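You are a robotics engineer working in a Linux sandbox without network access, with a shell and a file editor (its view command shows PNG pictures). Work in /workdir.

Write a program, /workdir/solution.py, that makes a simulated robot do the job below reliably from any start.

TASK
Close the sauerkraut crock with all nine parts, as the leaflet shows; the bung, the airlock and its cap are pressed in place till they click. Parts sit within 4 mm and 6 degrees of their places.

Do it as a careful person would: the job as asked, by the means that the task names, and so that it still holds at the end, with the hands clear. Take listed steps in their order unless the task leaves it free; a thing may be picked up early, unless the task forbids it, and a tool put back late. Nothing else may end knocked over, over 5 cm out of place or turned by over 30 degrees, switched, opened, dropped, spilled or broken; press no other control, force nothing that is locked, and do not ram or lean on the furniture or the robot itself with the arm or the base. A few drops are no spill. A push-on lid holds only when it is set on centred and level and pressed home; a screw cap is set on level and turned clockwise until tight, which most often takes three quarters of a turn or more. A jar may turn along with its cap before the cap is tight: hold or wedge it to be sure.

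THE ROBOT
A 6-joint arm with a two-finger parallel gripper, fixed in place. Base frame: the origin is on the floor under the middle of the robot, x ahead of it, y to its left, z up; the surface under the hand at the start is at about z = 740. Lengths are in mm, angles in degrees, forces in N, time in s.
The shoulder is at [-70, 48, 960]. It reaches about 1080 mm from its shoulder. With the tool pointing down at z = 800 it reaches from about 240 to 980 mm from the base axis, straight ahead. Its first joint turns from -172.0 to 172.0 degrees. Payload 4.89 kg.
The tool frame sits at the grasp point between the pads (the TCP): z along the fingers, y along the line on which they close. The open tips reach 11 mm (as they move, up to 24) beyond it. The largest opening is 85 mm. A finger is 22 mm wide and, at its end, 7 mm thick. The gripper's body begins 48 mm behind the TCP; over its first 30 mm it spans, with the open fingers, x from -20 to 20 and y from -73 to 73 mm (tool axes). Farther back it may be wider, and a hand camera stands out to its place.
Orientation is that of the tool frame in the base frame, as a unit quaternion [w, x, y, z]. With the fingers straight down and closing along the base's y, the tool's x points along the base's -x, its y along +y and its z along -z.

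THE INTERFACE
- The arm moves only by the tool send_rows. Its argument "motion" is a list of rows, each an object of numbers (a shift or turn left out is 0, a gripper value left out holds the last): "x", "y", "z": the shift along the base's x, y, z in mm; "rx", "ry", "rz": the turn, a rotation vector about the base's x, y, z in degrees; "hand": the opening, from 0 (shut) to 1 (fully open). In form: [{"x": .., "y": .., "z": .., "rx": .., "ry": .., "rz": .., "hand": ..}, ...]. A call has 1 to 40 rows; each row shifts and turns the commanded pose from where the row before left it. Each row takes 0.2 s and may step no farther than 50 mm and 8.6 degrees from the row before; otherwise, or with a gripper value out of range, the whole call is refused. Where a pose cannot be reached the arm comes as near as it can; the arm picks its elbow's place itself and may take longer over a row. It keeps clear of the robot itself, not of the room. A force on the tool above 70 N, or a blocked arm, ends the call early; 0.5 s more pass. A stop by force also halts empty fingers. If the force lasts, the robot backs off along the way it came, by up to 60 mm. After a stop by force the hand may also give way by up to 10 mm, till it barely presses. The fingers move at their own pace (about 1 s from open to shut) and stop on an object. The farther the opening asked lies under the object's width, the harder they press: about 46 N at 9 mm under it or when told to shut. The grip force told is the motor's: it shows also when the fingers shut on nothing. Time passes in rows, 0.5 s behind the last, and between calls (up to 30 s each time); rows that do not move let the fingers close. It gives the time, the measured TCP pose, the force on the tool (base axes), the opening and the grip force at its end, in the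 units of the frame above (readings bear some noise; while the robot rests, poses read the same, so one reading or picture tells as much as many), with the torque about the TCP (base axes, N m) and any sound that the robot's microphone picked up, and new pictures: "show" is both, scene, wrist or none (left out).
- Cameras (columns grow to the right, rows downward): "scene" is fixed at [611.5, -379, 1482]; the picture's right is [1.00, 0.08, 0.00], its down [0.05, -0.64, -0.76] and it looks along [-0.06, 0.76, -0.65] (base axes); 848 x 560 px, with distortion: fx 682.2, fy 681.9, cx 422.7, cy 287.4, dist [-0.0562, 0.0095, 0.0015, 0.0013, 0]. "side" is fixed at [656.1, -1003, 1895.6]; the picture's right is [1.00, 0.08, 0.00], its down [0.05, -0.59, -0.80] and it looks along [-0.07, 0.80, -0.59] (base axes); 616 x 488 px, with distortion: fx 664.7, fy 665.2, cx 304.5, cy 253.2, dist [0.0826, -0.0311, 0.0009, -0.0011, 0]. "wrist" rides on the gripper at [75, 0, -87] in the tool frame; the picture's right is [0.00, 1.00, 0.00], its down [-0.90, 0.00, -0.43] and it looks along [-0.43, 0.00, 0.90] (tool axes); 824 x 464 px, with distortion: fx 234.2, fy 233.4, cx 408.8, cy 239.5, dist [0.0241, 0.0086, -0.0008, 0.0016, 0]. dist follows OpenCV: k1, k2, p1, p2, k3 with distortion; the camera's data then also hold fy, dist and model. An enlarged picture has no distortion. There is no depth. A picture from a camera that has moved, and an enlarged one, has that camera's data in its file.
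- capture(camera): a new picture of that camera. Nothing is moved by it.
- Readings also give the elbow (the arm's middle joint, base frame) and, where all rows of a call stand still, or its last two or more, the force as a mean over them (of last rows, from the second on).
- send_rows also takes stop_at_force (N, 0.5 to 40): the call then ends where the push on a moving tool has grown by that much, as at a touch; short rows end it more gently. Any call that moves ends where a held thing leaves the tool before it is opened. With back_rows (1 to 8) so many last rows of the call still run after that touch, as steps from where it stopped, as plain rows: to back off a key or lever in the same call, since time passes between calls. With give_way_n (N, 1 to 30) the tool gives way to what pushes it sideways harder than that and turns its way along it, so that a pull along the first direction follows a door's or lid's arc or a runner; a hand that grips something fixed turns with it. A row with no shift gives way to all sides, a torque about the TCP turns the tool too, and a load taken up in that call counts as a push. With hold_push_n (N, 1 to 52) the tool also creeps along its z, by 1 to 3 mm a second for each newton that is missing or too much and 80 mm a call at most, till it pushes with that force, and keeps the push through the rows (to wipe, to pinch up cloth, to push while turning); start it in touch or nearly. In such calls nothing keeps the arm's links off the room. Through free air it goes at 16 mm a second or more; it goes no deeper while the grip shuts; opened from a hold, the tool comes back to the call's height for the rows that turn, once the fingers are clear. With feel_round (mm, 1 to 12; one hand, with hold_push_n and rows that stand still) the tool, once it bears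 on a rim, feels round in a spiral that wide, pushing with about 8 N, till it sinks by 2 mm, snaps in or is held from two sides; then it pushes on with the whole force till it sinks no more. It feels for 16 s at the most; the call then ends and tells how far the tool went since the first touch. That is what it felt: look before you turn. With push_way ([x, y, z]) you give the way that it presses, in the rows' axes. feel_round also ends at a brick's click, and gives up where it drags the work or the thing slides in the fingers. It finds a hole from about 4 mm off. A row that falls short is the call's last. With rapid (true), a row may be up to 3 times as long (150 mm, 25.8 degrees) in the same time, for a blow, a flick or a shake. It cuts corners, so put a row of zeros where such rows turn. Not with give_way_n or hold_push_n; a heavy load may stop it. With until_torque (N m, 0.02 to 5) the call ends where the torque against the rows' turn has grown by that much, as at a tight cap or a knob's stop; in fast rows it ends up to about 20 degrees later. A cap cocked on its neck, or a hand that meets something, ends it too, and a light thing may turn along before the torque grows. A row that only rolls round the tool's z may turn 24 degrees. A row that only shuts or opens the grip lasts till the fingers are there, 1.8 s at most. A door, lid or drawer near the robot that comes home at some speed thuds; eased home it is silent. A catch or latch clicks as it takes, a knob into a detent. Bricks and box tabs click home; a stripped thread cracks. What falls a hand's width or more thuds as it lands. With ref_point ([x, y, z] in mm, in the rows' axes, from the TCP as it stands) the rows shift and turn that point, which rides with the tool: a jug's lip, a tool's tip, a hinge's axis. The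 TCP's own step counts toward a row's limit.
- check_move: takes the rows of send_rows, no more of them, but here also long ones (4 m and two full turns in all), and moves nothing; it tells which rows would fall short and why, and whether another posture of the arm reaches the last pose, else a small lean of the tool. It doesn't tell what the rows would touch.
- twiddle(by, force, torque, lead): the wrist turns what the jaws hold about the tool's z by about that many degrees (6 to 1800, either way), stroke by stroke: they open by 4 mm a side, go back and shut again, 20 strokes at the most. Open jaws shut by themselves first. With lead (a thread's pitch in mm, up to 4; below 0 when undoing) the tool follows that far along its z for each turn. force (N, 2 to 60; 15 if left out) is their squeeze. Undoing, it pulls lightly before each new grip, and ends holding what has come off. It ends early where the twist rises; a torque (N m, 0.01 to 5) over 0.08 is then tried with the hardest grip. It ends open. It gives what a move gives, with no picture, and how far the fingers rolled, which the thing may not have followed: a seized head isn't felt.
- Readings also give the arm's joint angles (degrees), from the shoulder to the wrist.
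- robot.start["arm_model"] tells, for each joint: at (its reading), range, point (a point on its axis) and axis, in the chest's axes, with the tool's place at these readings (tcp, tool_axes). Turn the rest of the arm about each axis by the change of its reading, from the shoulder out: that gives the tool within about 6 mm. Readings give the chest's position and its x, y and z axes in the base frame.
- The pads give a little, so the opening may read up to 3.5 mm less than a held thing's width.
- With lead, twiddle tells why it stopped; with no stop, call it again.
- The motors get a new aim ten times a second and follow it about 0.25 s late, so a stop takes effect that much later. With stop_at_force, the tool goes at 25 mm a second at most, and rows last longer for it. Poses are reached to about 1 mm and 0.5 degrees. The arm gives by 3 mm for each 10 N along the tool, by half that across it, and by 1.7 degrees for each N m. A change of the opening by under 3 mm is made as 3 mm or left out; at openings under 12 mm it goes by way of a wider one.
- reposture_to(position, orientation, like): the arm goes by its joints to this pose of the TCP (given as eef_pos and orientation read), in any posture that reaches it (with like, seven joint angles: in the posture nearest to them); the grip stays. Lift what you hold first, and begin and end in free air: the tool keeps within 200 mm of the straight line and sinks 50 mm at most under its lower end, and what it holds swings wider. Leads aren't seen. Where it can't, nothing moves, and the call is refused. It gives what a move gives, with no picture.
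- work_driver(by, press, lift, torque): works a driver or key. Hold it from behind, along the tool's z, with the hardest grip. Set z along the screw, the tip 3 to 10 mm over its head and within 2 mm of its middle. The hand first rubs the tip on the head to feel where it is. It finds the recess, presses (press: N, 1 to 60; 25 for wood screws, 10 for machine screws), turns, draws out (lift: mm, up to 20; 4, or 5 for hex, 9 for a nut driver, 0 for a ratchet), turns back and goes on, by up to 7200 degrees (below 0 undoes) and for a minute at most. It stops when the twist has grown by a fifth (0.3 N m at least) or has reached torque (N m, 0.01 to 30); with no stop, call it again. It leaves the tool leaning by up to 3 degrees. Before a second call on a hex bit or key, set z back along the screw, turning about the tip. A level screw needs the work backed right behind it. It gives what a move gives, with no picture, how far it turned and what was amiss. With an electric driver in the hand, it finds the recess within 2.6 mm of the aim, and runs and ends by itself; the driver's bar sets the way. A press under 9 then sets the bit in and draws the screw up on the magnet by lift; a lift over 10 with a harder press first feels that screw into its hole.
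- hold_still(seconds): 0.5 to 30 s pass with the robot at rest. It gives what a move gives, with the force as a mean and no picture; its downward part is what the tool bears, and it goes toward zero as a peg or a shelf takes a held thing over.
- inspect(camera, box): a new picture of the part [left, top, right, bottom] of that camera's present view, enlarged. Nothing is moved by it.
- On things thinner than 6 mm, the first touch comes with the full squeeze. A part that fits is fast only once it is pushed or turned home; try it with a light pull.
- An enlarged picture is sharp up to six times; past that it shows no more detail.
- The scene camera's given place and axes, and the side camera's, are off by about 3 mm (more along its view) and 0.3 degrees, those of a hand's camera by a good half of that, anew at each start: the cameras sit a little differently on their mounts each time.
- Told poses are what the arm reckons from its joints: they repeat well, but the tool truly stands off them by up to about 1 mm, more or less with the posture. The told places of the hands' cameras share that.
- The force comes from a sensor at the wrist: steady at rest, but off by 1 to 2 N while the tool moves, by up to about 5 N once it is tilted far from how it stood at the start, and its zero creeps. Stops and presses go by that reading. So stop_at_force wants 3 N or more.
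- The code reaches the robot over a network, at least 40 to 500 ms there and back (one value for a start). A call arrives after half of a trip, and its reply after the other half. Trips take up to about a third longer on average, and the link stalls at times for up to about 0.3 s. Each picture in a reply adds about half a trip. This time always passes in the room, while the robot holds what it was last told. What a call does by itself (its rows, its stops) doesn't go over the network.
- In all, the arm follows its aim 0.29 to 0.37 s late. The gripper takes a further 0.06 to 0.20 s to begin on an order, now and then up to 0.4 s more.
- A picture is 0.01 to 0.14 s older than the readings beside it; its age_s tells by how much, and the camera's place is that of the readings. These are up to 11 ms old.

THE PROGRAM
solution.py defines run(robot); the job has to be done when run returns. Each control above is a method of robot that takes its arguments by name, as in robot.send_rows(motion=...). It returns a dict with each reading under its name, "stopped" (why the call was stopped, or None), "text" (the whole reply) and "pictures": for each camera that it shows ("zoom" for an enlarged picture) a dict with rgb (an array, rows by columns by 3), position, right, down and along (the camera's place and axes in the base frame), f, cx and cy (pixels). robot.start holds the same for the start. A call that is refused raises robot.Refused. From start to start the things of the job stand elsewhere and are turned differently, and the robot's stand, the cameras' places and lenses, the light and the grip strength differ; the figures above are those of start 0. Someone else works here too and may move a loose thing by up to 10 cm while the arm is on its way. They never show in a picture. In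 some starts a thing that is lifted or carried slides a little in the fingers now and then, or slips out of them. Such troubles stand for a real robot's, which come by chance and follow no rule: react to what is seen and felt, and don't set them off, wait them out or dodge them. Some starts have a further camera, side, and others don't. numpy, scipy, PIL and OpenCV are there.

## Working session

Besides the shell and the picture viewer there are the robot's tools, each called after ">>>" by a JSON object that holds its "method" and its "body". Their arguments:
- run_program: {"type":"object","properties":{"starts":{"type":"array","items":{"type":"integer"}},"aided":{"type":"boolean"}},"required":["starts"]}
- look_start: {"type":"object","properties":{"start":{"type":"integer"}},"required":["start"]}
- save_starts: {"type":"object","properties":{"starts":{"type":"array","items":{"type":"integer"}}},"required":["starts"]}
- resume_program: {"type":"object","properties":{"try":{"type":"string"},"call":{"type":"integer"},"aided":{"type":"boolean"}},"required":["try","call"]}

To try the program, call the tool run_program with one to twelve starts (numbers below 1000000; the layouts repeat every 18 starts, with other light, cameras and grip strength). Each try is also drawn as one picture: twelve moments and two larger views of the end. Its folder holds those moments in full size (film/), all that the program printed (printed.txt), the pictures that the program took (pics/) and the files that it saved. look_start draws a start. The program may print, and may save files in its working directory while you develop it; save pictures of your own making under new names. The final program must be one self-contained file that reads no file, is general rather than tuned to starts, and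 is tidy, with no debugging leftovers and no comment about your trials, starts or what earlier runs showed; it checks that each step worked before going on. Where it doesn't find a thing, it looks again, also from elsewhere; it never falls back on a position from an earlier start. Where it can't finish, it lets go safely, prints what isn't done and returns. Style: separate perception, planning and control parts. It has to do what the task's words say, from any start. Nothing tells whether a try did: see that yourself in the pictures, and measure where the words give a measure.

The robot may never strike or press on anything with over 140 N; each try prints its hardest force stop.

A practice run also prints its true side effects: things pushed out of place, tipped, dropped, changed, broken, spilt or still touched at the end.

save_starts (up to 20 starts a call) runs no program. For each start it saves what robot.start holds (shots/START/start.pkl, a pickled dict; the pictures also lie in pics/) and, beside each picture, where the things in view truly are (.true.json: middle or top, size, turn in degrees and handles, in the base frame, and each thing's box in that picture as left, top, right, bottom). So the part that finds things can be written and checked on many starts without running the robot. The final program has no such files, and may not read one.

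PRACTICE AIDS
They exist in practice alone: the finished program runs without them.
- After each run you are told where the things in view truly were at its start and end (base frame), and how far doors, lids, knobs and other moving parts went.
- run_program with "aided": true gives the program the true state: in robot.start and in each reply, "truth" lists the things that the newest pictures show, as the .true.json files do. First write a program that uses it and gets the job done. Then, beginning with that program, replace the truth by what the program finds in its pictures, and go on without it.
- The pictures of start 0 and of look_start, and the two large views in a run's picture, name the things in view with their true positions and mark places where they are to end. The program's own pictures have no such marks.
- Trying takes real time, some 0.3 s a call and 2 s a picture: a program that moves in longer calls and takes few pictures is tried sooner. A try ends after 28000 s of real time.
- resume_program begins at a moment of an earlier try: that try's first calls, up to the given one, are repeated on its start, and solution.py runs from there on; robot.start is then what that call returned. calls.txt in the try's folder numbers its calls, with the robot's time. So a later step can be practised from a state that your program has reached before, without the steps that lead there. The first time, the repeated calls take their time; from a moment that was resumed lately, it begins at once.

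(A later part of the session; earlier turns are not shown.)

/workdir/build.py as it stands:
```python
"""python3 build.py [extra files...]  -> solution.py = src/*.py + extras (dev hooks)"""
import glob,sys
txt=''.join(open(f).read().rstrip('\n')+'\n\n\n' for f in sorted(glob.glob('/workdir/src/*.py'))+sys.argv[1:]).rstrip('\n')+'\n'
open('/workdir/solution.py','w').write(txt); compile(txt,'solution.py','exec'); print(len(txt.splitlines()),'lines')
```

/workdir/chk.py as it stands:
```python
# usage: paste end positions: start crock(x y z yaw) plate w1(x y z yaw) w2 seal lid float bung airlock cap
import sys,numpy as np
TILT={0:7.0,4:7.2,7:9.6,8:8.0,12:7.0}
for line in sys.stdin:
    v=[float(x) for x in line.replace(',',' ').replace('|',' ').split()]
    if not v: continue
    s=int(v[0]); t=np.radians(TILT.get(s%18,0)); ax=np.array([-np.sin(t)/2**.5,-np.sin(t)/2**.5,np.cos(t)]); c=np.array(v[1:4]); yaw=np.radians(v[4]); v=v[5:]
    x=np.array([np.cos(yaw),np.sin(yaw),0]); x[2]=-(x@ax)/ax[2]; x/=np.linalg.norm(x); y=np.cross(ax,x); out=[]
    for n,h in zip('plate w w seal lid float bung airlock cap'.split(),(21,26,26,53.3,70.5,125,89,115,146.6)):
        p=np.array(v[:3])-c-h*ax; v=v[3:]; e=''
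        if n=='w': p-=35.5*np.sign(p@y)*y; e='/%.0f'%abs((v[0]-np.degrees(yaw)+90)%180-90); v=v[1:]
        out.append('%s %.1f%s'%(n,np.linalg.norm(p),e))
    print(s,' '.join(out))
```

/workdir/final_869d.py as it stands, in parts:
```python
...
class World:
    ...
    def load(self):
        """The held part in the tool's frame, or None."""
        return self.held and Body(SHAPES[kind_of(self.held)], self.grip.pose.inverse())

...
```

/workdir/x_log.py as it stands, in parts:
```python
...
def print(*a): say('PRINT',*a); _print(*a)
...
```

View /workdir/runs/066_start137/film.png

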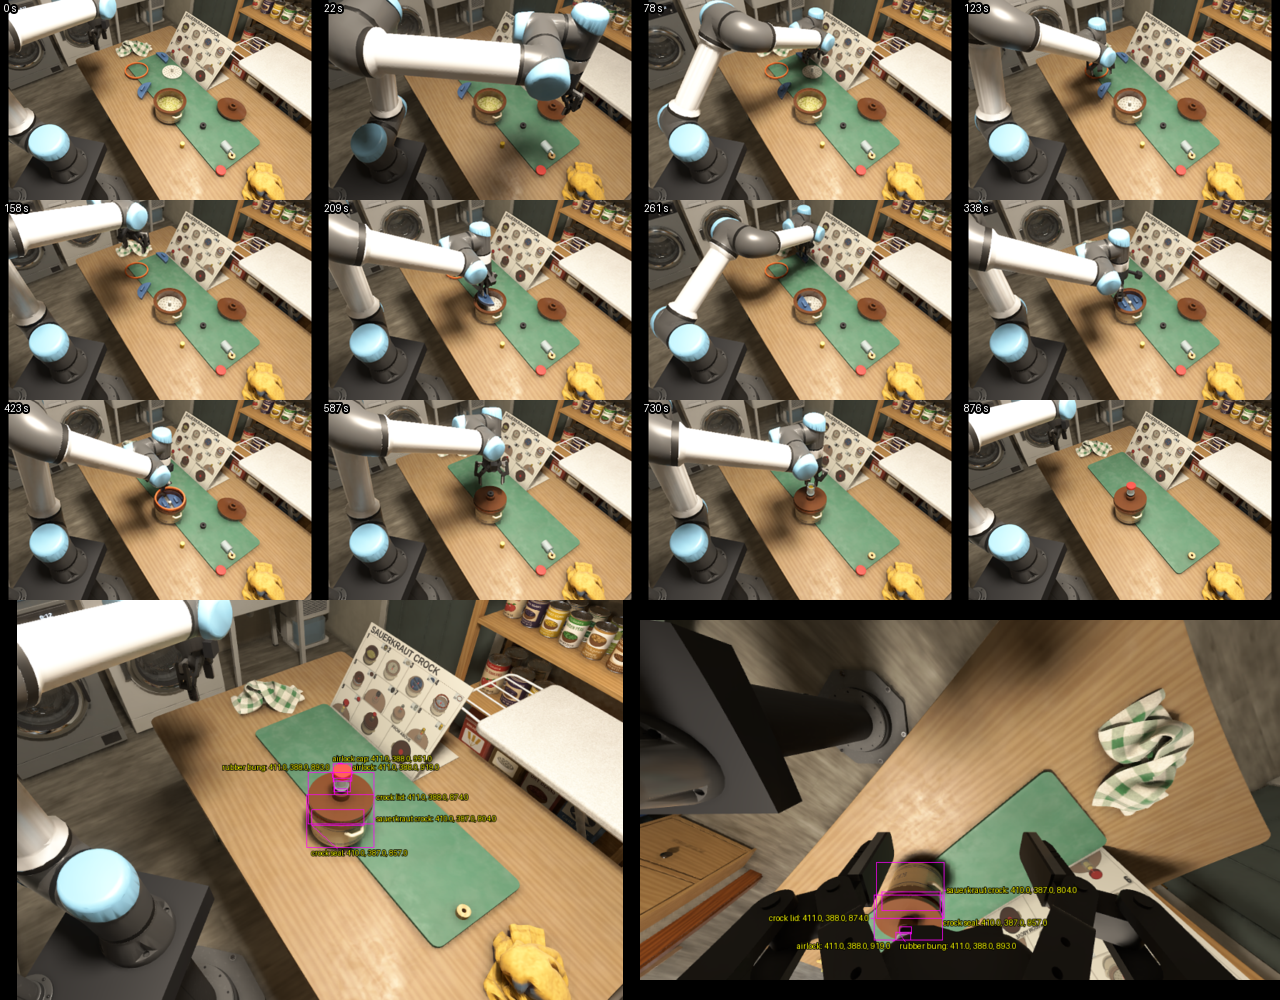

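>>> {"method": "run_program", "body": {"starts": [140,141,142,143,145,146,187,188]}}

```text
start 140: the program ran to its end; ended at 765 s after 387 calls; force stops 0; side effects: none; picture: runs/067_start140/film.png
truly, at the start (base frame, mm): sauerkraut crock middle [599.0, 402.0, 804.0], turned -144.0 degrees; press plate middle [550.0, 734.0, 770.0], turned -45.0 degrees; half-moon weight middle [480.0, 582.0, 769.0], turned -176.0 degrees; half-moon weight middle [472.0, 861.0, 769.0], turned -45.0 degrees; crock seal middle [378.0, 746.0, 757.0], turned -45.0 degrees; crock lid middle [907.0, 477.0, 770.0], turned -105.0 degrees; airlock float middle [936.0, 201.0, 757.0], turned -152.0 degrees; rubber bung middle [801.0, 274.0, 764.0], turned 104.0 degrees; airlock middle [763.0, 157.0, 758.0], turned -92.0 degrees; airlock cap middle [833.0, 335.0, 758.0], turned 106.0 degrees
truly, at the end (base frame, mm): sauerkraut crock middle [599.0, 403.0, 804.0], turned -144.0 degrees; press plate middle [599.0, 403.0, 825.0], turned -55.0 degrees; half-moon weight middle [578.0, 432.0, 830.0], turned 37.0 degrees; half-moon weight middle [619.0, 374.0, 830.0], turned -145.0 degrees; crock seal middle [599.0, 403.0, 857.0], turned -124.0 degrees; crock lid middle [599.0, 402.0, 874.0], turned -46.0 degrees; airlock float middle [599.0, 402.0, 929.0], turned -159.0 degrees; rubber bung middle [599.0, 402.0, 893.0], turned 157.0 degrees; airlock middle [599.0, 402.0, 919.0], turned -29.0 degrees; airlock cap middle [599.0, 402.0, 951.0], turned 97.0 degrees
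weight 1: the fingers didn't close on it as they should
weight 1: the fingers didn't close on it as they should
The crock is closed.

start 141: the program ran to its end; ended at 664 s after 342 calls; force stops 0; side effects: none; picture: runs/067_start141/film.png
truly, at the start (base frame, mm): sauerkraut crock middle [558.0, 629.0, 804.0], turned -45.0 degrees; press plate middle [479.0, 805.0, 770.0], turned -45.0 degrees; half-moon weight middle [382.0, 565.0, 764.0], turned -167.0 degrees; half-moon weight middle [401.0, 932.0, 769.0], turned -45.0 degrees; crock seal middle [307.0, 817.0, 757.0], turned -45.0 degrees; crock lid middle [820.0, 532.0, 770.0], turned 23.0 degrees; airlock float middle [648.0, 303.0, 751.0], turned -52.0 degrees; rubber bung middle [669.0, 414.0, 764.0], turned -112.0 degrees; airlock middle [831.0, 308.0, 786.0], turned -45.0 degrees; airlock cap middle [735.0, 246.0, 755.0], turned 58.0 degrees
truly, at the end (base frame, mm): sauerkraut crock middle [559.0, 629.0, 804.0], turned -45.0 degrees; press plate middle [559.0, 630.0, 825.0], turned -118.0 degrees; half-moon weight middle [533.0, 604.0, 830.0], turned 135.0 degrees; half-moon weight middle [583.0, 653.0, 830.0], turned -45.0 degrees; crock seal middle [559.0, 630.0, 857.0], turned -45.0 degrees; crock lid middle [560.0, 628.0, 874.0], turned -42.0 degrees; airlock float middle [559.0, 629.0, 929.0], turned 129.0 degrees; rubber bung middle [560.0, 628.0, 893.0], turned 10.0 degrees; airlock middle [560.0, 628.0, 919.0], turned -39.0 degrees; airlock cap middle [560.0, 628.0, 951.0], turned 85.0 degrees
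The crock is closed.

start 142: the program ran to its end; ended at 732 s after 373 calls; force stops 0; side effects: none; picture: runs/067_start142/film.png
truly, at the start (base frame, mm): sauerkraut crock middle [483.0, 499.0, 804.0], turned -132.0 degrees; press plate middle [409.0, 663.0, 770.0], turned -45.0 degrees; half-moon weight middle [297.0, 430.0, 763.0], turned 78.0 degrees; half-moon weight middle [331.0, 791.0, 769.0], turned -45.0 degrees; crock seal middle [192.0, 614.0, 757.0], turned 91.0 degrees; crock lid middle [778.0, 416.0, 768.0], turned -108.0 degrees; airlock float middle [721.0, 128.0, 769.0], turned -147.0 degrees; rubber bung middle [514.0, 217.0, 752.0], turned 57.0 degrees; airlock middle [582.0, 70.0, 758.0], turned 77.0 degrees; airlock cap middle [681.0, 85.0, 755.0], turned 44.0 degrees; green work board middle [509.0, 467.0, 754.0], turned -45.0 degrees
truly, at the end (base frame, mm): sauerkraut crock middle [483.0, 499.0, 804.0], turned -132.0 degrees; press plate middle [483.0, 499.0, 825.0], turned -19.0 degrees; half-moon weight middle [457.0, 523.0, 830.0], turned 48.0 degrees; half-moon weight middle [509.0, 475.0, 830.0], turned -132.0 degrees; crock seal middle [483.0, 499.0, 857.0], turned 85.0 degrees; crock lid middle [483.0, 500.0, 874.0], turned -93.0 degrees; airlock float middle [482.0, 499.0, 929.0], turned -116.0 degrees; rubber bung middle [483.0, 500.0, 893.0], turned 99.0 degrees; airlock middle [483.0, 500.0, 919.0], turned -97.0 degrees; airlock cap middle [483.0, 500.0, 951.0], turned 149.0 degrees; green work board middle [509.0, 467.0, 754.0], turned -45.0 degrees
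seal: stopped in row 6: the held thing left the tool; the commanded pose is now the measured one
bung: the fingers didn't close on it as they should
The crock is closed.

start 143: the program ran to its end; ended at 777 s after 376 calls; force stops 0; side effects: none; picture: runs/067_start143/film.png
truly, at the start (base frame, mm): sauerkraut crock middle [488.0, 559.0, 804.0], turned -45.0 degrees; press plate middle [409.0, 734.0, 770.0], turned -45.0 degrees; half-moon weight middle [308.0, 466.0, 763.0], turned -140.0 degrees; half-moon weight middle [331.0, 861.0, 769.0], turned -45.0 degrees; crock seal middle [237.0, 746.0, 757.0], turned -45.0 degrees; crock lid middle [767.0, 455.0, 770.0], turned -70.0 degrees; airlock float middle [815.0, 219.0, 751.0], turned 43.0 degrees; rubber bung middle [712.0, 129.0, 752.0], turned 128.0 degrees; airlock middle [566.0, 180.0, 758.0], turned 108.0 degrees; airlock cap middle [500.0, 175.0, 746.0], turned 154.0 degrees
truly, at the end (base frame, mm): sauerkraut crock middle [489.0, 559.0, 804.0], turned -45.0 degrees; press plate middle [489.0, 558.0, 825.0], turned -59.0 degrees; half-moon weight middle [463.0, 534.0, 830.0], turned 135.0 degrees; half-moon weight middle [513.0, 584.0, 830.0], turned -44.0 degrees; crock seal middle [489.0, 559.0, 857.0], turned -81.0 degrees; crock lid middle [490.0, 559.0, 874.0], turned -28.0 degrees; airlock float middle [492.0, 558.0, 929.0], turned 116.0 degrees; rubber bung middle [490.0, 559.0, 893.0], turned 149.0 degrees; airlock middle [490.0, 559.0, 919.0], turned 140.0 degrees; airlock cap middle [490.0, 559.0, 951.0], turned -165.0 degrees
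bung: stopped in row 5: the held thing left the tool; the commanded pose is now the measured one
The crock is closed.

start 145: the program ran to its end; ended at 744 s after 341 calls; force stops 0; side effects: none; picture: runs/067_start145/film.png
truly, at the start (base frame, mm): sauerkraut crock middle [523.0, 523.0, 804.0], turned -45.0 degrees; press plate middle [444.0, 699.0, 770.0], turned -45.0 degrees; half-moon weight middle [379.0, 481.0, 769.0], turned -55.0 degrees; half-moon weight middle [366.0, 826.0, 769.0], turned -45.0 degrees; crock seal middle [218.0, 653.0, 757.0], turned -122.0 degrees; crock lid middle [775.0, 468.0, 770.0], turned -126.0 degrees; airlock float middle [597.0, 219.0, 757.0], turned 94.0 degrees; rubber bung middle [768.0, 153.0, 764.0], turned 113.0 degrees; airlock middle [683.0, 219.0, 770.0], turned -139.0 degrees; airlock cap middle [637.0, 265.0, 758.0], turned 166.0 degrees
truly, at the end (base frame, mm): sauerkraut crock middle [523.0, 524.0, 804.0], turned -45.0 degrees; press plate middle [523.0, 524.0, 825.0], turned -1.0 degrees; half-moon weight middle [498.0, 498.0, 830.0], turned 136.0 degrees; half-moon weight middle [547.0, 549.0, 830.0], turned -44.0 degrees; crock seal middle [523.0, 524.0, 857.0], turned -159.0 degrees; crock lid middle [523.0, 524.0, 874.0], turned -34.0 degrees; airlock float middle [522.0, 524.0, 929.0], turned 95.0 degrees; rubber bung middle [523.0, 524.0, 893.0], turned 106.0 degrees; airlock middle [523.0, 524.0, 919.0], turned -3.0 degrees; airlock cap middle [523.0, 524.0, 951.0], turned 167.0 degrees
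The crock is closed.

start 146: the program ran to its end; ended at 740 s after 352 calls; force stops 0; side effects: none; picture: runs/067_start146/film.png
truly, at the start (base frame, mm): sauerkraut crock middle [417.0, 559.0, 804.0], turned -45.0 degrees; press plate middle [338.0, 734.0, 770.0], turned -45.0 degrees; half-moon weight middle [264.0, 446.0, 763.0], turned 29.0 degrees; half-moon weight middle [260.0, 861.0, 769.0], turned -45.0 degrees; crock seal middle [166.0, 746.0, 757.0], turned -45.0 degrees; crock lid middle [691.0, 431.0, 770.0], turned -106.0 degrees; airlock float middle [483.0, 243.0, 757.0], turned 15.0 degrees; rubber bung middle [661.0, 149.0, 754.0], turned -139.0 degrees; airlock middle [568.0, 345.0, 770.0], turned -66.0 degrees; airlock cap middle [594.0, 188.0, 758.0], turned 20.0 degrees
truly, at the end (base frame, mm): sauerkraut crock middle [417.0, 559.0, 804.0], turned -45.0 degrees; press plate middle [417.0, 558.0, 825.0], turned -29.0 degrees; half-moon weight middle [391.0, 534.0, 830.0], turned 135.0 degrees; half-moon weight middle [442.0, 584.0, 830.0], turned -44.0 degrees; crock seal middle [417.0, 558.0, 857.0], turned -4.0 degrees; crock lid middle [417.0, 559.0, 874.0], turned -164.0 degrees; airlock float middle [418.0, 558.0, 929.0], turned 26.0 degrees; rubber bung middle [417.0, 559.0, 893.0], turned 115.0 degrees; airlock middle [417.0, 559.0, 919.0], turned 28.0 degrees; airlock cap middle [417.0, 559.0, 951.0], turned 99.0 degrees
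weight 2: it isn't where it was; looking again
The crock is closed.

start 187: the program ran to its end; ended at 643 s after 352 calls; force stops 0; side effects: none; picture: runs/067_start187/film.png
truly, at the start (base frame, mm): sauerkraut crock middle [446.0, 391.0, 803.0], turned 131.0 degrees; press plate middle [539.0, 567.0, 770.0], turned 69.0 degrees; half-moon weight middle [346.0, 581.0, 769.0], turned 46.0 degrees; half-moon weight middle [331.0, 861.0, 769.0], turned -45.0 degrees; crock seal middle [237.0, 746.0, 757.0], turned -45.0 degrees; crock lid middle [803.0, 421.0, 770.0], turned -70.0 degrees; airlock float middle [605.0, 200.0, 757.0], turned -175.0 degrees; rubber bung middle [631.0, 261.0, 764.0], turned 116.0 degrees; airlock middle [657.0, 355.0, 770.0], turned 150.0 degrees; airlock cap middle [492.0, 221.0, 746.0], turned -55.0 degrees; green work board middle [509.0, 537.0, 754.0], turned -45.0 degrees
truly, at the end (base frame, mm): sauerkraut crock middle [445.0, 390.0, 803.0], turned 131.0 degrees; press plate middle [440.0, 386.0, 823.0], turned 92.0 degrees; half-moon weight middle [466.0, 410.0, 834.0], turned -48.0 degrees; half-moon weight middle [415.0, 362.0, 823.0], turned 132.0 degrees; crock seal middle [438.0, 384.0, 856.0], turned -115.0 degrees; crock lid middle [437.0, 383.0, 873.0], turned 29.0 degrees; airlock float middle [430.0, 375.0, 926.0], turned 174.0 degrees; rubber bung middle [435.0, 381.0, 891.0], turned 145.0 degrees; airlock middle [432.0, 378.0, 917.0], turned -26.0 degrees; airlock cap middle [428.0, 374.0, 948.0], turned -43.0 degrees; green work board middle [509.0, 538.0, 754.0], turned -45.0 degrees
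seal: the fingers met something
The crock is closed.

start 188: the program ran to its end; ended at 751 s after 404 calls; force stops 0; side effects: none; picture: runs/067_start188/film.png
truly, at the start (base frame, mm): sauerkraut crock middle [505.0, 315.0, 802.0], turned 35.0 degrees; press plate middle [515.0, 628.0, 770.0], turned -45.0 degrees; half-moon weight middle [357.0, 419.0, 762.0], turned 28.0 degrees; half-moon weight middle [437.0, 755.0, 769.0], turned -45.0 degrees; crock seal middle [343.0, 640.0, 757.0], turned -45.0 degrees; crock lid middle [846.0, 357.0, 770.0], turned -16.0 degrees; airlock float middle [898.0, 101.0, 757.0], turned -44.0 degrees; rubber bung middle [681.0, 223.0, 764.0], turned -18.0 degrees; airlock middle [867.0, 58.0, 758.0], turned -33.0 degrees; airlock cap middle [643.0, 78.0, 746.0], turned -170.0 degrees
truly, at the end (base frame, mm): sauerkraut crock middle [505.0, 316.0, 802.0], turned 37.0 degrees; press plate middle [503.0, 313.0, 822.0], turned -28.0 degrees; half-moon weight middle [479.0, 341.0, 828.0], turned 34.0 degrees; half-moon weight middle [522.0, 282.0, 826.0], turned -143.0 degrees; crock seal middle [499.0, 309.0, 854.0], turned -81.0 degrees; crock lid middle [497.0, 309.0, 871.0], turned 120.0 degrees; airlock float middle [489.0, 302.0, 925.0], turned -1.0 degrees; rubber bung middle [495.0, 307.0, 890.0], turned 6.0 degrees; airlock middle [492.0, 304.0, 916.0], turned 34.0 degrees; airlock cap middle [489.0, 301.0, 947.0], turned -161.0 degrees
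weight 1: stopped in row 4: the held thing left the tool; the commanded pose is now the measured one
cap: the fingers didn't close on it as they should
The crock is closed.
```

```bash
cd /workdir && md5sum solution.py runs/067_start188/solution.py && python3 chk.py <<'E'
140, 599 403 804 -144 | 599 403 825 | 578 432 830 37 | 619 374 830 -145 | 599 403 857 | 599 402 874 | 599 402 929 | 599 402 893 | 599 402 919 | 599 402 951
141, 559 629 804 -45 | 559 630 825 | 533 604 830 135 | 583 653 830 -45 | 559 630 857 | 560 628 874 | 559 629 929 | 560 628 893 | 560 628 919 | 560 628 951
142, 483 499 804 -132 | 483 499 825 | 457 523 830 48 | 509 475 830 -132 | 483 499 857 | 483 500 874 | 482 499 929 | 483 500 893 | 483 500 919 | 483 500 951
143, 489 559 804 -45 | 489 558 825 | 463 534 830 135 | 513 584 830 -44 | 489 559 857 | 490 559 874 | 492 558 929 | 490 559 893 | 490 559 919 | 490 559 951
145, 523 524 804 -45 | 523 524 825 | 498 498 830 136 | 547 549 830 -44 | 523 524 857 | 523 524 874 | 522 524 929 | 523 524 893 | 523 524 919 | 523 524 951
146, 417 559 804 -45 | 417 558 825 | 391 534 830 135 | 442 584 830 -44 | 417 558 857 | 417 559 874 | 418 558 929 | 417 559 893 | 417 559 919 | 417 559 951
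187, 445 390 803 131 | 440 386 823 | 466 410 834 -48 | 415 362 823 132 | 438 384 856 | 437 383 873 | 430 375 926 | 435 381 891 | 432 378 917 | 428 374 948
188, 505 316 802 37 | 503 313 822 | 479 341 828 34 | 522 282 826 -143 | 499 309 854 | 497 309 871 | 489 302 925 | 495 307 890 | 492 304 916 | 489 301 947
E
grep -c "held thing left" runs/06[67]*/printed.txt; grep -c "didn't close\|met something\|doesn't go in" runs/06[67]*/printed.txt
```

```text
869dcbc50d6ab2122f137d3bfe6f819e  solution.py
869dcbc50d6ab2122f137d3bfe6f819e  runs/067_start188/solution.py
140 plate 0.0 w 0.3/1 w 0.9/1 seal 0.3 lid 1.1 float 1.0 bung 1.0 airlock 1.0 cap 1.1
141 plate 1.0 w 0.9/0 w 1.6/0 seal 1.0 lid 1.5 float 0.0 bung 1.4 airlock 1.4 cap 1.5
142 plate 0.0 w 0.5/0 w 0.5/0 seal 0.3 lid 1.1 float 1.0 bung 1.0 airlock 1.0 cap 1.1
143 plate 1.0 w 0.9/0 w 1.1/1 seal 0.3 lid 1.1 float 3.2 bung 1.0 airlock 1.0 cap 1.1
145 plate 0.0 w 0.9/1 w 1.1/1 seal 0.3 lid 0.5 float 1.0 bung 0.0 airlock 0.0 cap 0.4
146 plate 1.0 w 0.9/0 w 0.1/1 seal 1.0 lid 0.5 float 1.4 bung 0.0 airlock 0.0 cap 0.4
187 plate 3.0 w 2.5/1 w 2.1/1 seal 0.9 lid 1.4 float 0.4 bung 1.6 airlock 1.8 cap 1.4
188 plate 1.2 w 2.2/3 w 3.8/0 seal 2.1 lid 1.3 float 4.1 bung 1.3 airlock 1.8 cap 1.7
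runs/066_start136/printed.txt:0
runs/066_start137/printed.txt:4
runs/066_start139/printed.txt:0
runs/066_start162/printed.txt:0
runs/066_start166/printed.txt:2
runs/066_start169/printed.txt:0
runs/066_start170/printed.txt:0
runs/066_start174/printed.txt:0
runs/067_start140/printed.txt:0
runs/067_start141/printed.txt:0
runs/067_start142/printed.txt:1
runs/067_start143/printed.txt:1
runs/067_start145/printed.txt:0
runs/067_start146/printed.txt:0
runs/067_start187/printed.txt:0
runs/067_start188/printed.txt:1
runs/066_start136/printed.txt:0
runs/066_start137/printed.txt:0
runs/066_start139/printed.txt:0
runs/066_start162/printed.txt:0
runs/066_start166/printed.txt:2
runs/066_start169/printed.txt:1
runs/066_start170/printed.txt:1
runs/066_start174/printed.txt:0
runs/067_start140/printed.txt:2
runs/067_start141/printed.txt:0
runs/067_start142/printed.txt:1
runs/067_start143/printed.txt:0
runs/067_start145/printed.txt:0
runs/067_start146/printed.txt:0
runs/067_start187/printed.txt:1
runs/067_start188/printed.txt:1
```

View /workdir/runs/067_start188/film.png

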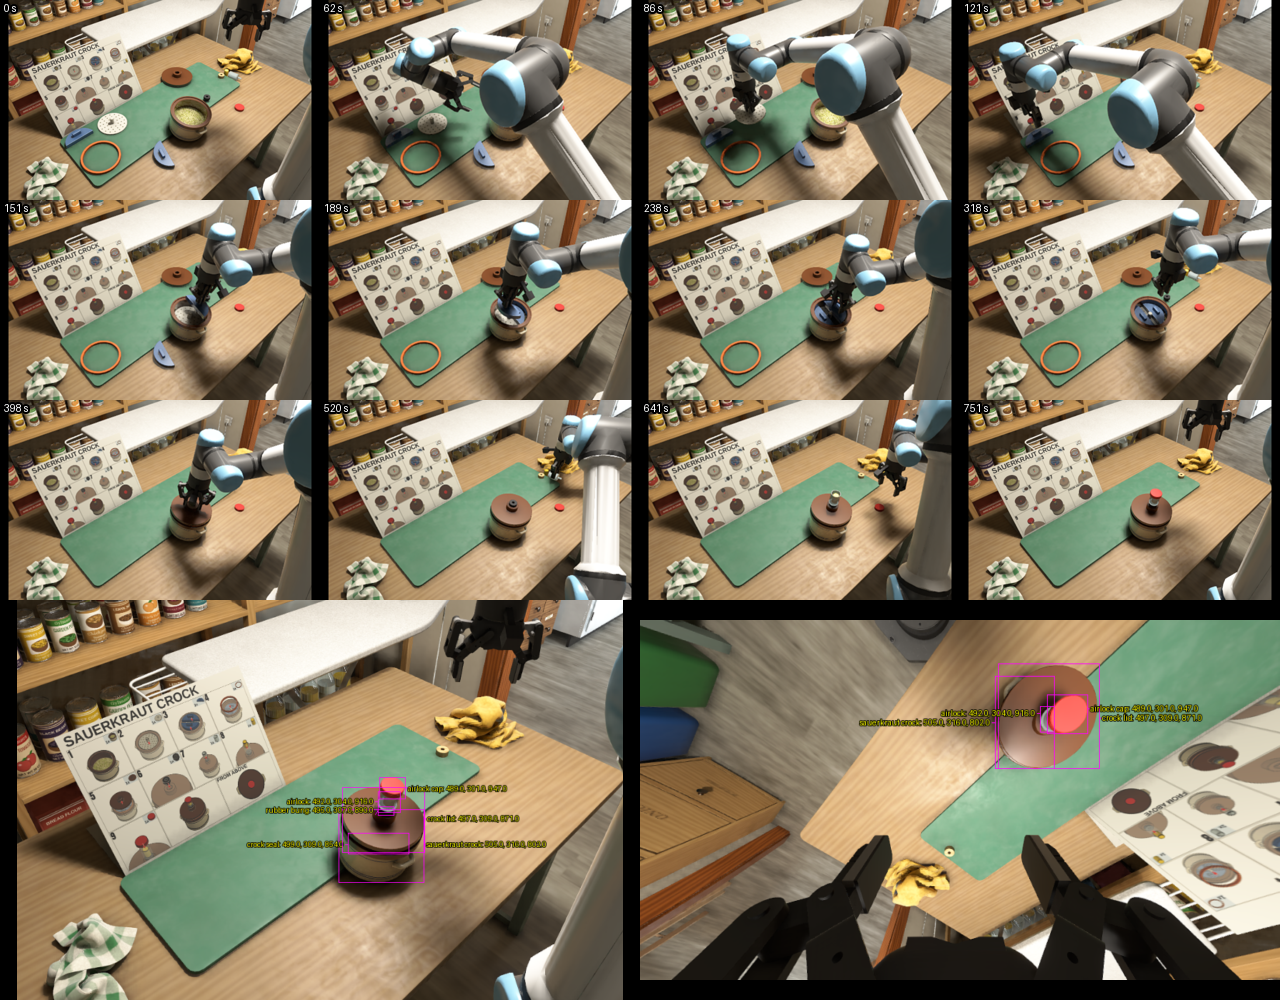

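```bash
cd /workdir && ls start0 start0/pics; ls shots | head -3; ls shots/0 shots/0/pics 2>/dev/null; python3 - <<'E'
import glob,json
f=sorted(glob.glob('/workdir/shots/0/**/*scene*.true.json',recursive=True))
print(f)
if f:
    t=json.load(open(f[0])); print(json.dumps(t)[:2500])
E
```

```text
start0:
pics

start0/pics:
000_scene.json
000_scene.png
000_side.json
000_side.png
000_wrist.json
000_wrist.png
0
1
10
shots/0:
pics
start.pkl

shots/0/pics:
000_scene.json
000_scene.png
000_scene.true.json
000_side.json
000_side.png
000_side.true.json
000_wrist.json
000_wrist.png
000_wrist.true.json
['/workdir/shots/0/pics/000_scene.true.json']
{"time_s": 0.0, "things": [{"name": "sauerkraut crock", "centre": [521.0, 354.0, 800.0], "size": [188.0, 160.0, 104.0], "yaw": -143.0, "tilt": 7, "foot_top_z": [736.0, 865.0], "box": [342, 254, 458, 375]}, {"name": "press plate", "centre": [515.0, 699.0, 770.0], "size": [123.0, 123.0, 36.0], "yaw": -45.0, "tilt": 0, "foot_top_z": [752.0, 788.0], "box": [385, 194, 451, 231]}, {"name": "half-moon weight", "centre": [603.0, 550.0, 769.0], "size": [120.0, 51.0, 34.0], "yaw": -11.0, "tilt": 0, "foot_top_z": [752.0, 786.0], "box": [426, 246, 494, 278]}, {"name": "half-moon weight", "centre": [391.0, 814.0, 769.0], "size": [120.0, 51.0, 34.0], "yaw": 80.0, "tilt": 0, "foot_top_z": [752.0, 786.0], "box": [349, 160, 384, 195]}, {"name": "crock seal", "centre": [348.0, 595.0, 757.0], "size": [147.0, 147.0, 11.0], "yaw": -172.0, "tilt": 0, "foot_top_z": [752.0, 763.0], "box": [279, 213, 362, 266]}, {"name": "crock lid", "centre": [948.0, 345.0, 770.0], "size": [156.0, 156.0, 37.0], "yaw": -25.0, "tilt": 0, "foot_top_z": [752.0, 789.0], "box": [638, 317, 750, 398]}, {"name": "airlock float", "centre": [658.0, 289.0, 769.0], "size": [21.0, 21.0, 34.0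], "yaw": -153.0, "tilt": 0, "foot_top_z": [752.0, 786.0], "box": [487, 356, 503, 383]}, {"name": "rubber bung", "centre": [852.0, 128.0, 752.0], "size": [30.0, 30.0, 24.0], "yaw": -116.0, "tilt": 0, "foot_top_z": [740.0, 764.0], "box": [638, 467, 664, 494]}, {"name": "airlock", "centre": [702.0, 332.0, 770.0], "size": [36.0, 36.0, 68.0], "yaw": 140.0, "tilt": 90, "foot_top_z": [752.0, 788.0], "box": [502, 333, 540, 373]}, {"name": "airlock cap", "centre": [740.0, 153.0, 752.0], "size": [43.0, 43.0, 12.0], "yaw": -73.0, "tilt": 18, "foot_top_z": [738.0, 767.0], "box": [540, 443, 576, 478]}]}
```

View /workdir/start0/pics/000_scene.png

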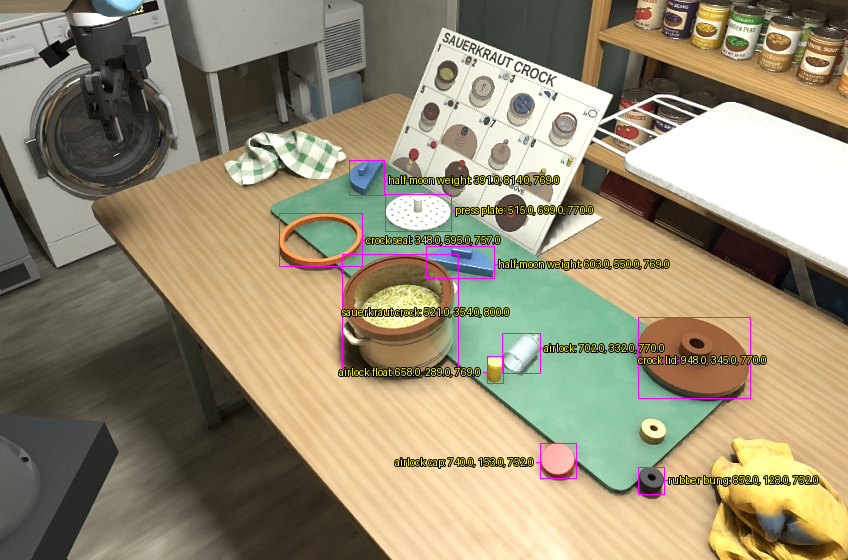

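```bash
cd /workdir; python3 build.py x_log.py
```

```text
2486 lines
```

>>> {"method": "run_program", "body": {"starts": [188,170,116,98], "aided": true}}

```text
start 188: the program ran to its end; ended at 665 s after 357 calls; force stops 0; side effects: none; picture: runs/068_start188/film.png
truly, at the start (base frame, mm): sauerkraut crock middle [505.0, 315.0, 802.0], turned 35.0 degrees; press plate middle [515.0, 628.0, 770.0], turned -45.0 degrees; half-moon weight middle [357.0, 419.0, 762.0], turned 28.0 degrees; half-moon weight middle [437.0, 755.0, 769.0], turned -45.0 degrees; crock seal middle [343.0, 640.0, 757.0], turned -45.0 degrees; crock lid middle [846.0, 357.0, 770.0], turned -16.0 degrees; airlock float middle [898.0, 101.0, 757.0], turned -44.0 degrees; rubber bung middle [681.0, 223.0, 764.0], turned -18.0 degrees; airlock middle [867.0, 58.0, 758.0], turned -33.0 degrees; airlock cap middle [643.0, 78.0, 746.0], turned -170.0 degrees
truly, at the end (base frame, mm): sauerkraut crock middle [504.0, 315.0, 801.0], turned 35.0 degrees; press plate middle [501.0, 312.0, 822.0], turned -30.0 degrees; half-moon weight middle [481.0, 340.0, 828.0], turned 35.0 degrees; half-moon weight middle [520.0, 283.0, 826.0], turned -146.0 degrees; crock seal middle [498.0, 310.0, 854.0], turned -75.0 degrees; crock lid middle [497.0, 308.0, 871.0], turned -44.0 degrees; airlock float middle [490.0, 301.0, 925.0], turned -8.0 degrees; rubber bung middle [496.0, 306.0, 890.0], turned 121.0 degrees; airlock middle [493.0, 303.0, 916.0], turned 33.0 degrees; airlock cap middle [490.0, 300.0, 947.0], turned -160.0 degrees
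The crock is closed.

start 170: the program ran to its end; ended at 1781 s after 624 calls; force stops 0; side effects: none; picture: runs/068_start170/film.png
truly, at the start (base frame, mm): sauerkraut crock middle [505.0, 315.0, 802.0], turned 35.0 degrees; press plate middle [515.0, 628.0, 770.0], turned -45.0 degrees; half-moon weight middle [357.0, 419.0, 762.0], turned 28.0 degrees; half-moon weight middle [437.0, 755.0, 769.0], turned -45.0 degrees; crock seal middle [343.0, 640.0, 757.0], turned -45.0 degrees; crock lid middle [846.0, 357.0, 770.0], turned -16.0 degrees; airlock float middle [898.0, 101.0, 757.0], turned -44.0 degrees; rubber bung middle [681.0, 223.0, 764.0], turned -18.0 degrees; airlock middle [867.0, 58.0, 758.0], turned -33.0 degrees; airlock cap middle [643.0, 78.0, 746.0], turned -170.0 degrees
truly, at the end (base frame, mm): sauerkraut crock middle [504.0, 314.0, 801.0], turned 35.0 degrees; press plate middle [501.0, 311.0, 822.0], turned -21.0 degrees; half-moon weight middle [520.0, 282.0, 826.0], turned -145.0 degrees; half-moon weight middle [479.0, 339.0, 828.0], turned 36.0 degrees; crock seal middle [499.0, 309.0, 854.0], turned -97.0 degrees; crock lid middle [498.0, 307.0, 871.0], turned 47.0 degrees; airlock float middle [493.0, 300.0, 925.0], turned 150.0 degrees; rubber bung middle [496.0, 305.0, 890.0], turned 11.0 degrees; airlock middle [494.0, 302.0, 915.0], turned 80.0 degrees; airlock cap middle [490.0, 299.0, 947.0], turned -131.0 degrees
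weight 1: stopped in row 14: the held thing left the tool; the commanded pose is now the measured one
weight 1: no grip suits both its place and its seat
weight 1: it isn't where it was; looking again
weight 1: the fingers didn't close on it as they should
weight 1: the fingers didn't close on it as they should
weight 1: the fingers didn't close on it as they should
weight 1: the fingers didn't close on it as they should
weight 1: it isn't where it was; looking again
float: stopped in row 16: the held thing left the tool; the commanded pose is now the measured one
The crock is closed.

start 116: the program ran to its end; ended at 756 s after 352 calls; force stops 0; side effects: none; picture: runs/068_start116/film.png
truly, at the start (base frame, mm): sauerkraut crock middle [505.0, 315.0, 802.0], turned 35.0 degrees; press plate middle [515.0, 628.0, 770.0], turned -45.0 degrees; half-moon weight middle [357.0, 419.0, 762.0], turned 28.0 degrees; half-moon weight middle [437.0, 755.0, 769.0], turned -45.0 degrees; crock seal middle [343.0, 640.0, 757.0], turned -45.0 degrees; crock lid middle [846.0, 357.0, 770.0], turned -16.0 degrees; airlock float middle [898.0, 101.0, 757.0], turned -44.0 degrees; rubber bung middle [681.0, 223.0, 764.0], turned -18.0 degrees; airlock middle [867.0, 58.0, 758.0], turned -33.0 degrees; airlock cap middle [643.0, 78.0, 746.0], turned -170.0 degrees; green work board middle [615.0, 431.0, 754.0], turned -45.0 degrees
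truly, at the end (base frame, mm): sauerkraut crock middle [504.0, 315.0, 801.0], turned 35.0 degrees; press plate middle [500.0, 311.0, 822.0], turned -64.0 degrees; half-moon weight middle [521.0, 281.0, 826.0], turned -144.0 degrees; half-moon weight middle [479.0, 338.0, 828.0], turned 37.0 degrees; crock seal middle [498.0, 308.0, 854.0], turned -72.0 degrees; crock lid middle [496.0, 308.0, 871.0], turned 34.0 degrees; airlock float middle [488.0, 301.0, 925.0], turned -40.0 degrees; rubber bung middle [494.0, 306.0, 890.0], turned 29.0 degrees; airlock middle [492.0, 303.0, 915.0], turned 60.0 degrees; airlock cap middle [489.0, 300.0, 947.0], turned -146.0 degrees; green work board middle [615.0, 432.0, 754.0], turned -45.0 degrees; crock leaflet middle [650.0, 735.0, 873.0], turned -45.0 degrees
weight 1: it has been moved
The crock is closed.

start 98: the program ran to its end; ended at 709 s after 342 calls; force stops 0; side effects: none; picture: runs/068_start98/film.png
truly, at the start (base frame, mm): sauerkraut crock middle [505.0, 315.0, 802.0], turned 35.0 degrees; press plate middle [515.0, 628.0, 770.0], turned -45.0 degrees; half-moon weight middle [357.0, 419.0, 762.0], turned 28.0 degrees; half-moon weight middle [437.0, 755.0, 769.0], turned -45.0 degrees; crock seal middle [343.0, 640.0, 757.0], turned -45.0 degrees; crock lid middle [846.0, 357.0, 770.0], turned -16.0 degrees; airlock float middle [898.0, 100.0, 757.0], turned -45.0 degrees; rubber bung middle [681.0, 223.0, 764.0], turned -18.0 degrees; airlock middle [867.0, 58.0, 758.0], turned -33.0 degrees; airlock cap middle [643.0, 77.0, 746.0], turned -170.0 degrees
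truly, at the end (base frame, mm): sauerkraut crock middle [504.0, 314.0, 801.0], turned 35.0 degrees; press plate middle [501.0, 311.0, 822.0], turned -57.0 degrees; half-moon weight middle [480.0, 341.0, 828.0], turned 35.0 degrees; half-moon weight middle [520.0, 282.0, 826.0], turned -145.0 degrees; crock seal middle [499.0, 309.0, 854.0], turned -59.0 degrees; crock lid middle [499.0, 308.0, 871.0], turned -73.0 degrees; airlock float middle [491.0, 300.0, 925.0], turned -23.0 degrees; rubber bung middle [497.0, 306.0, 890.0], turned -20.0 degrees; airlock middle [494.0, 303.0, 916.0], turned 33.0 degrees; airlock cap middle [491.0, 300.0, 947.0], turned -164.0 degrees
The crock is closed.
```

```bash
cd /workdir && export OMP_NUM_THREADS=1 && cp final_869d.py solution.py && md5sum solution.py; python3 t32.py 068 | grep -v secure; python3 chk.py <<'E'
188, 504 315 801 35 | 501 312 822 | 481 340 828 35 | 520 283 826 -146 | 498 310 854 | 497 308 871 | 490 301 925 | 496 306 890 | 493 303 916 | 490 300 947
170, 504 314 801 35 | 501 311 822 | 520 282 826 -145 | 479 339 828 36 | 499 309 854 | 498 307 871 | 493 300 925 | 496 305 890 | 494 302 915 | 490 299 947
116, 504 315 801 35 | 500 311 822 | 521 281 826 -144 | 479 338 828 37 | 498 308 854 | 496 308 871 | 488 301 925 | 494 306 890 | 492 303 915 | 489 300 947
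98, 504 314 801 35 | 501 311 822 | 480 341 828 35 | 520 282 826 -145 | 499 309 854 | 499 308 871 | 491 300 925 | 497 306 890 | 494 303 916 | 491 300 947
E
grep -n "TROUBLE\|^shove\|^set_down\|recognise weight\|find weight\|grip pitch" runs/068_start170/log.txt | cut -c1-150 | head -70
```

```text
869dcbc50d6ab2122f137d3bfe6f819e  solution.py
116 tilt 8.0  t: plate w+ w- crock
   106: -0.8 - - 0.0 | 181: -0.8 - -4.0 0.0 | 270: -0.8 -2.5 -4.0 0.0 | 343: -0.8 -2.2 -3.7 0.0 | 403: -0.6 -1.1 -2.6 0.0 | 509: 1.3 2.4 0.2 0.7 | 580: 1.6 2.9 0.9 0.7 | 653: 2.0 3.1 1.6 0.7 | 722: 2.5 3.4 1.9 0.7
170 tilt 8.0  t: plate w+ w- crock
   98: -1.5 - - 0.0 | 179: -1.5 - - 0.0 | 258: -1.5 - - 0.0 | 329: -1.5 - - 0.0 | 413: -1.5 - - 0.0 | 495: -1.5 - - 0.0 | 571: -1.5 - - 0.0 | 653: -1.5 - - 0.0 | 732: -1.5 - - 0.0 | 827: -1.5 - - 0.0 | 873: -1.5 - - 0.0
188 tilt 8.0  t: plate w+ w- crock
   98: -1.3 - - 0.0 | 187: -0.8 -2.5 -1.9 0.0 | 268: -0.8 -2.5 -1.2 0.0 | 338: -0.9 -2.4 -1.1 0.1 | 441: -0.1 -0.4 0.2 0.7 | 501: 0.6 -0.1 0.8 0.7 | 581: 1.3 0.3 1.6 0.7 | 639: 1.3 1.0 1.6 0.7
98 tilt 8.0  t: plate w+ w- crock
   104: -0.8 - - 0.0 | 180: -0.8 - -1.2 0.0 | 257: -0.8 -2.5 -1.2 0.0 | 338: -0.8 -2.5 -1.2 0.0 | 427: 0.1 -0.6 -0.0 0.5 | 486: 0.8 -0.4 0.5 0.7 | 583: 0.6 0.3 0.9 1.4 | 640: 0.6 0.3 0.9 1.4 | 700: 1.3 0.3 1.6 1.4
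188 plate 1.3 w 1.5/0 w 1.9/1 seal 0.8 lid 0.2 float 2.4 bung 1.2 airlock 1.3 cap 1.1
170 plate 1.3 w 1.9/0 w 2.5/1 seal 0.4 lid 1.0 float 2.2 bung 1.2 airlock 1.5 cap 1.1
116 plate 2.7 w 2.6/1 w 4.0/2 seal 1.9 lid 1.1 float 4.1 bung 1.5 airlock 1.0 cap 1.2
98 plate 1.3 w 1.2/0 w 1.9/0 seal 0.4 lid 2.2 float 1.8 bung 2.1 airlock 1.8 cap 1.7
34:  fit15 find weight v 12 0.78 [0.86, 0.77, 0.64, 0.75] mid [437.7 756.  768.1] tilt 0.5 yaw -45.2 
36:  fit16 find weight v 12 0.68 [0.76, 0.73, 0.76, 0.51, 0.64] mid [357.4 420.8 760.4] tilt 5.1 yaw 26.2 
59:   grip pitch 0 w 16 p [-0.   0.  36.8] lean 0 open 34
96:  fit31 recognise weight v [25, 26] 0.67 [0.71, 0.64] mid [436.8 754.5 769.6] tilt 0.1 yaw -45.2 
98:   grip pitch 0 w 12 p [ 0.  32.3 47.8] lean 0 open 30
113:TROUBLE in line_up stopped in row 14: the held thing left the tool; the commanded pose is now the measured one
121:  fit33 find weight v [29, 30] 0.51 [0.36, 0.66] mid [438.5 424.9 781.9] tilt 43.7 yaw 23.2 
124:  fit34 recognise weight v [31, 32] 0.55 [0.51, 0.6] mid [438.7 424.8 782.2] tilt 44.1 yaw 23.4 
126:  fit36 recognise weight v [31, 32] 0.71 [0.61, 0.8] mid [434.2 435.  770.3] tilt 135.9 yaw -156.7 
132:  fit37 recognise weight v [33, 34] 0.75 [0.68, 0.82] mid [349.4 420.  755.9] tilt 0.7 yaw 25.1 
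135:   grip pitch 0 w 12 p [-0.  32.3 44.8] lean 1 open 30
148:set_down [call 85, cpu 137]
157:  fit39 recognise weight v [37, 38] 0.76 [0.71, 0.81] mid [435.1 434.9 770.9] tilt 135.9 yaw -156.5 
161:shove weight 1 [call 94, cpu 146]
171:  fit40 recognise weight v [39, 40] 0.81 [0.73, 0.89] mid [394.1 412.2 760.5] tilt 147.3 yaw -164.8 
175:shove weight 1 [call 104, cpu 159]
185:  fit41 recognise weight v [41, 42] 0.78 [0.65, 0.91] mid [399.7 417.7 760.8] tilt 148.2 yaw -166.0 
189:shove weight 1 [call 114, cpu 170]
197:TROUBLE in fetch no grip suits both its place and its seat
204:  fit42 recognise weight v [43, 44] 0.80 [0.83, 0.77] mid [399.1 417.7 760.8] tilt 147.9 yaw -167.2 
208:shove weight 1 [call 125, cpu 183]
218:  fit43 recognise weight v [45, 46] 0.46 [0.47, 0.45] mid [362.  398.  747.9] tilt 176.3 yaw -174.9 
222:   grip pitch 135 w 51 p [11.3 35.5 -7.6] lean 44 open 69
233:set_down [call 144, cpu 201]
242:  fit45 recognise weight v [49, 50] 0.26 [0.22, 0.29] mid [665.2 400.5 804.2] tilt 13.6 yaw 117.4 
244:  fit47 recognise weight v [49, 50] 0.32 [0.29, 0.36] mid [667.4 389.1 789.8] tilt 169.4 yaw -62.5 
245:TROUBLE in study it isn't where it was
250:  fit48 find weight v [51, 52] 0.45 [0.44, 0.47] mid [713.  394.5 788.4] tilt 41.5 yaw -62.8 
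253:  fit49 recognise weight v [53, 54] 0.32 [0.32, 0.32] mid [702.1 397.4 819.2] tilt 19.8 yaw -62.6 
255:  fit51 recognise weight v [53, 54] 0.39 [0.31, 0.47] mid [705.4 396.1 798.1] tilt 172.3 yaw 117.3 
259:   grip pitch 125 w 51 p [-13.1  35.5  -6.1] lean 49 open 69
269:TROUBLE in take the fingers didn't close on it as they should
279:  fit53 find weight v [57, 58] 0.43 [0.3, 0.55] mid [731.4 389.1 773.4] tilt 42.6 yaw -63.4 
282:  fit54 recognise weight v [59, 60] 0.31 [0.04, 0.59] mid [710.6 385.5 766.7] tilt 43.1 yaw 71.9 
284:  fit56 recognise weight v [59, 60] 0.34 [0.04, 0.64] mid [712.9 375.  754.4] tilt 137.1 yaw -107.7 
285:TROUBLE in study it isn't where it was
287:  fit57 find weight v [57, 58] 0.43 [0.37, 0.48] mid [708.6 395.6 792.5] tilt 41.3 yaw -62.5 
290:  fit58 recognise weight v [61, 62] 0.33 [0.03, 0.62] mid [696.9 389.3 779.7] tilt 42.6 yaw 71.5 
292:  fit60 recognise weight v [61, 62] 0.38 [0.04, 0.72] mid [691.  380.9 772.8] tilt 136.8 yaw -109.8 
296:   grip pitch 125 w 51 p [13.1 35.5 -6.1] lean 15 open 69
307:TROUBLE in take the fingers didn't close on it as they should
317:  fit62 find weight v [65, 66] 0.36 [0.33, 0.4] mid [709.5 413.4 763.6] tilt 3.1 yaw -98.3 
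320:  fit63 recognise weight v [67, 68] 0.26 [0.33, 0.2] mid [698.1 414.8 771. ] tilt 75.6 yaw 80.6 
322:  fit65 recognise weight v [67, 68] 0.33 [0.41, 0.26] mid [682.4 408.8 766.9] tilt 102.5 yaw 82.7 
323:TROUBLE in study it isn't where it was
325:  fit66 find weight v [65, 66] 0.36 [0.33, 0.4] mid [709.5 413.4 763.6] tilt 3.1 yaw -98.3 
328:  fit67 recognise weight v [69, 70] 0.19 [0.12, 0.27] mid [704.7 418.9 765.1] tilt 6.4 yaw 79.5 
330:TROUBLE in study it isn't where it was
346:  fit76 find weight v 12 0.37 [0.38, 0.39, 0.36, 0.3, 0.43] mid [698.5 362.6 761.9] tilt 7.4 yaw -96.7 
349:  fit77 recognise weight v [83, 84] 0.34 [0.09, 0.58] mid [693.7 382.7 775. ] tilt 16.6 yaw 69.0 
351:  fit79 recognise weight v [83, 84] 0.40 [0.09, 0.71] mid [697.3 380.1 760. ] tilt 163.5 yaw -110.4 
355:   grip pitch 156 w 51 p [ 6.5 35.5 -8.7] lean 25 open 69
367:TROUBLE in take the fingers didn't close on it as they should
391:  fit88 find weight v 12 0.50 [0.3, 0.4, 0.55, 0.72, 0.54] mid [705.3 377.3 794.4] tilt 50.0 yaw -103.3 
394:  fit89 recognise weight v [101, 102] 0.36 [0.3, 0.41] mid [704.1 377.6 790.1] tilt 43.2 yaw -104.0 
396:  fit91 recognise weight v [101, 102] 0.41 [0.06, 0.76] mid [697.2 381.5 762.8] tilt 166.5 yaw -108.3 
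400:   grip pitch 135 w 51 p [-11.3  35.5  -7.6] lean 44 open 69
410:TROUBLE in take the fingers didn't close on it as they should
434:  fit100 find weight v 12 0.48 [0.66, 0.25, 0.88, 0.35, 0.5] mid [704.6 387.3 766.1] tilt 2.2 yaw -106.5 
437:  fit101 recognise weight v [119, 120] 0.41 [0.42, 0.41] mid [714.5 370.5 756.4] tilt 66.1 yaw -104.7 
439:  fit103 recognise weight v [119, 120] 0.47 [0.49, 0.45] mid [699.5 375.2 754.5] tilt 116.8 yaw 75.7 
448:   grip pitch 0 w 44 p [-0.   0.  41.7] lean 0 open 62
459:set_down [call 299, cpu 628]
468:  fit106 recognise weight v [125, 126] 0.37 [0.17, 0.57] mid [703.  371.  763.4] tilt 71.8 yaw -104.1 
470:  fit108 recognise weight v [125, 126] 0.42 [0.4, 0.43] mid [681.3 388.9 769.8] tilt 118.3 yaw 75.8 
471:TROUBLE in study it isn't where it was
476:  fit109 find weight v [127, 128] 0.41 [0.16, 0.66] mid [698.5 379.6 775.5] tilt 14.3 yaw 73.0 
479:  fit110 recognise weight v [129, 130] 0.63 [0.37, 0.89] mid [704.1 379.8 770.7] tilt 91.6 yaw -104.3 
481:   grip pitch 55 w 35 p [-0.  13.9 42.5] lean 37 open 53
521:  fit120 recognise weight v [139, 140] 0.62 [0.5, 0.74] mid [515.9 558.7 768.9] tilt 0.3 yaw 29.9 
```

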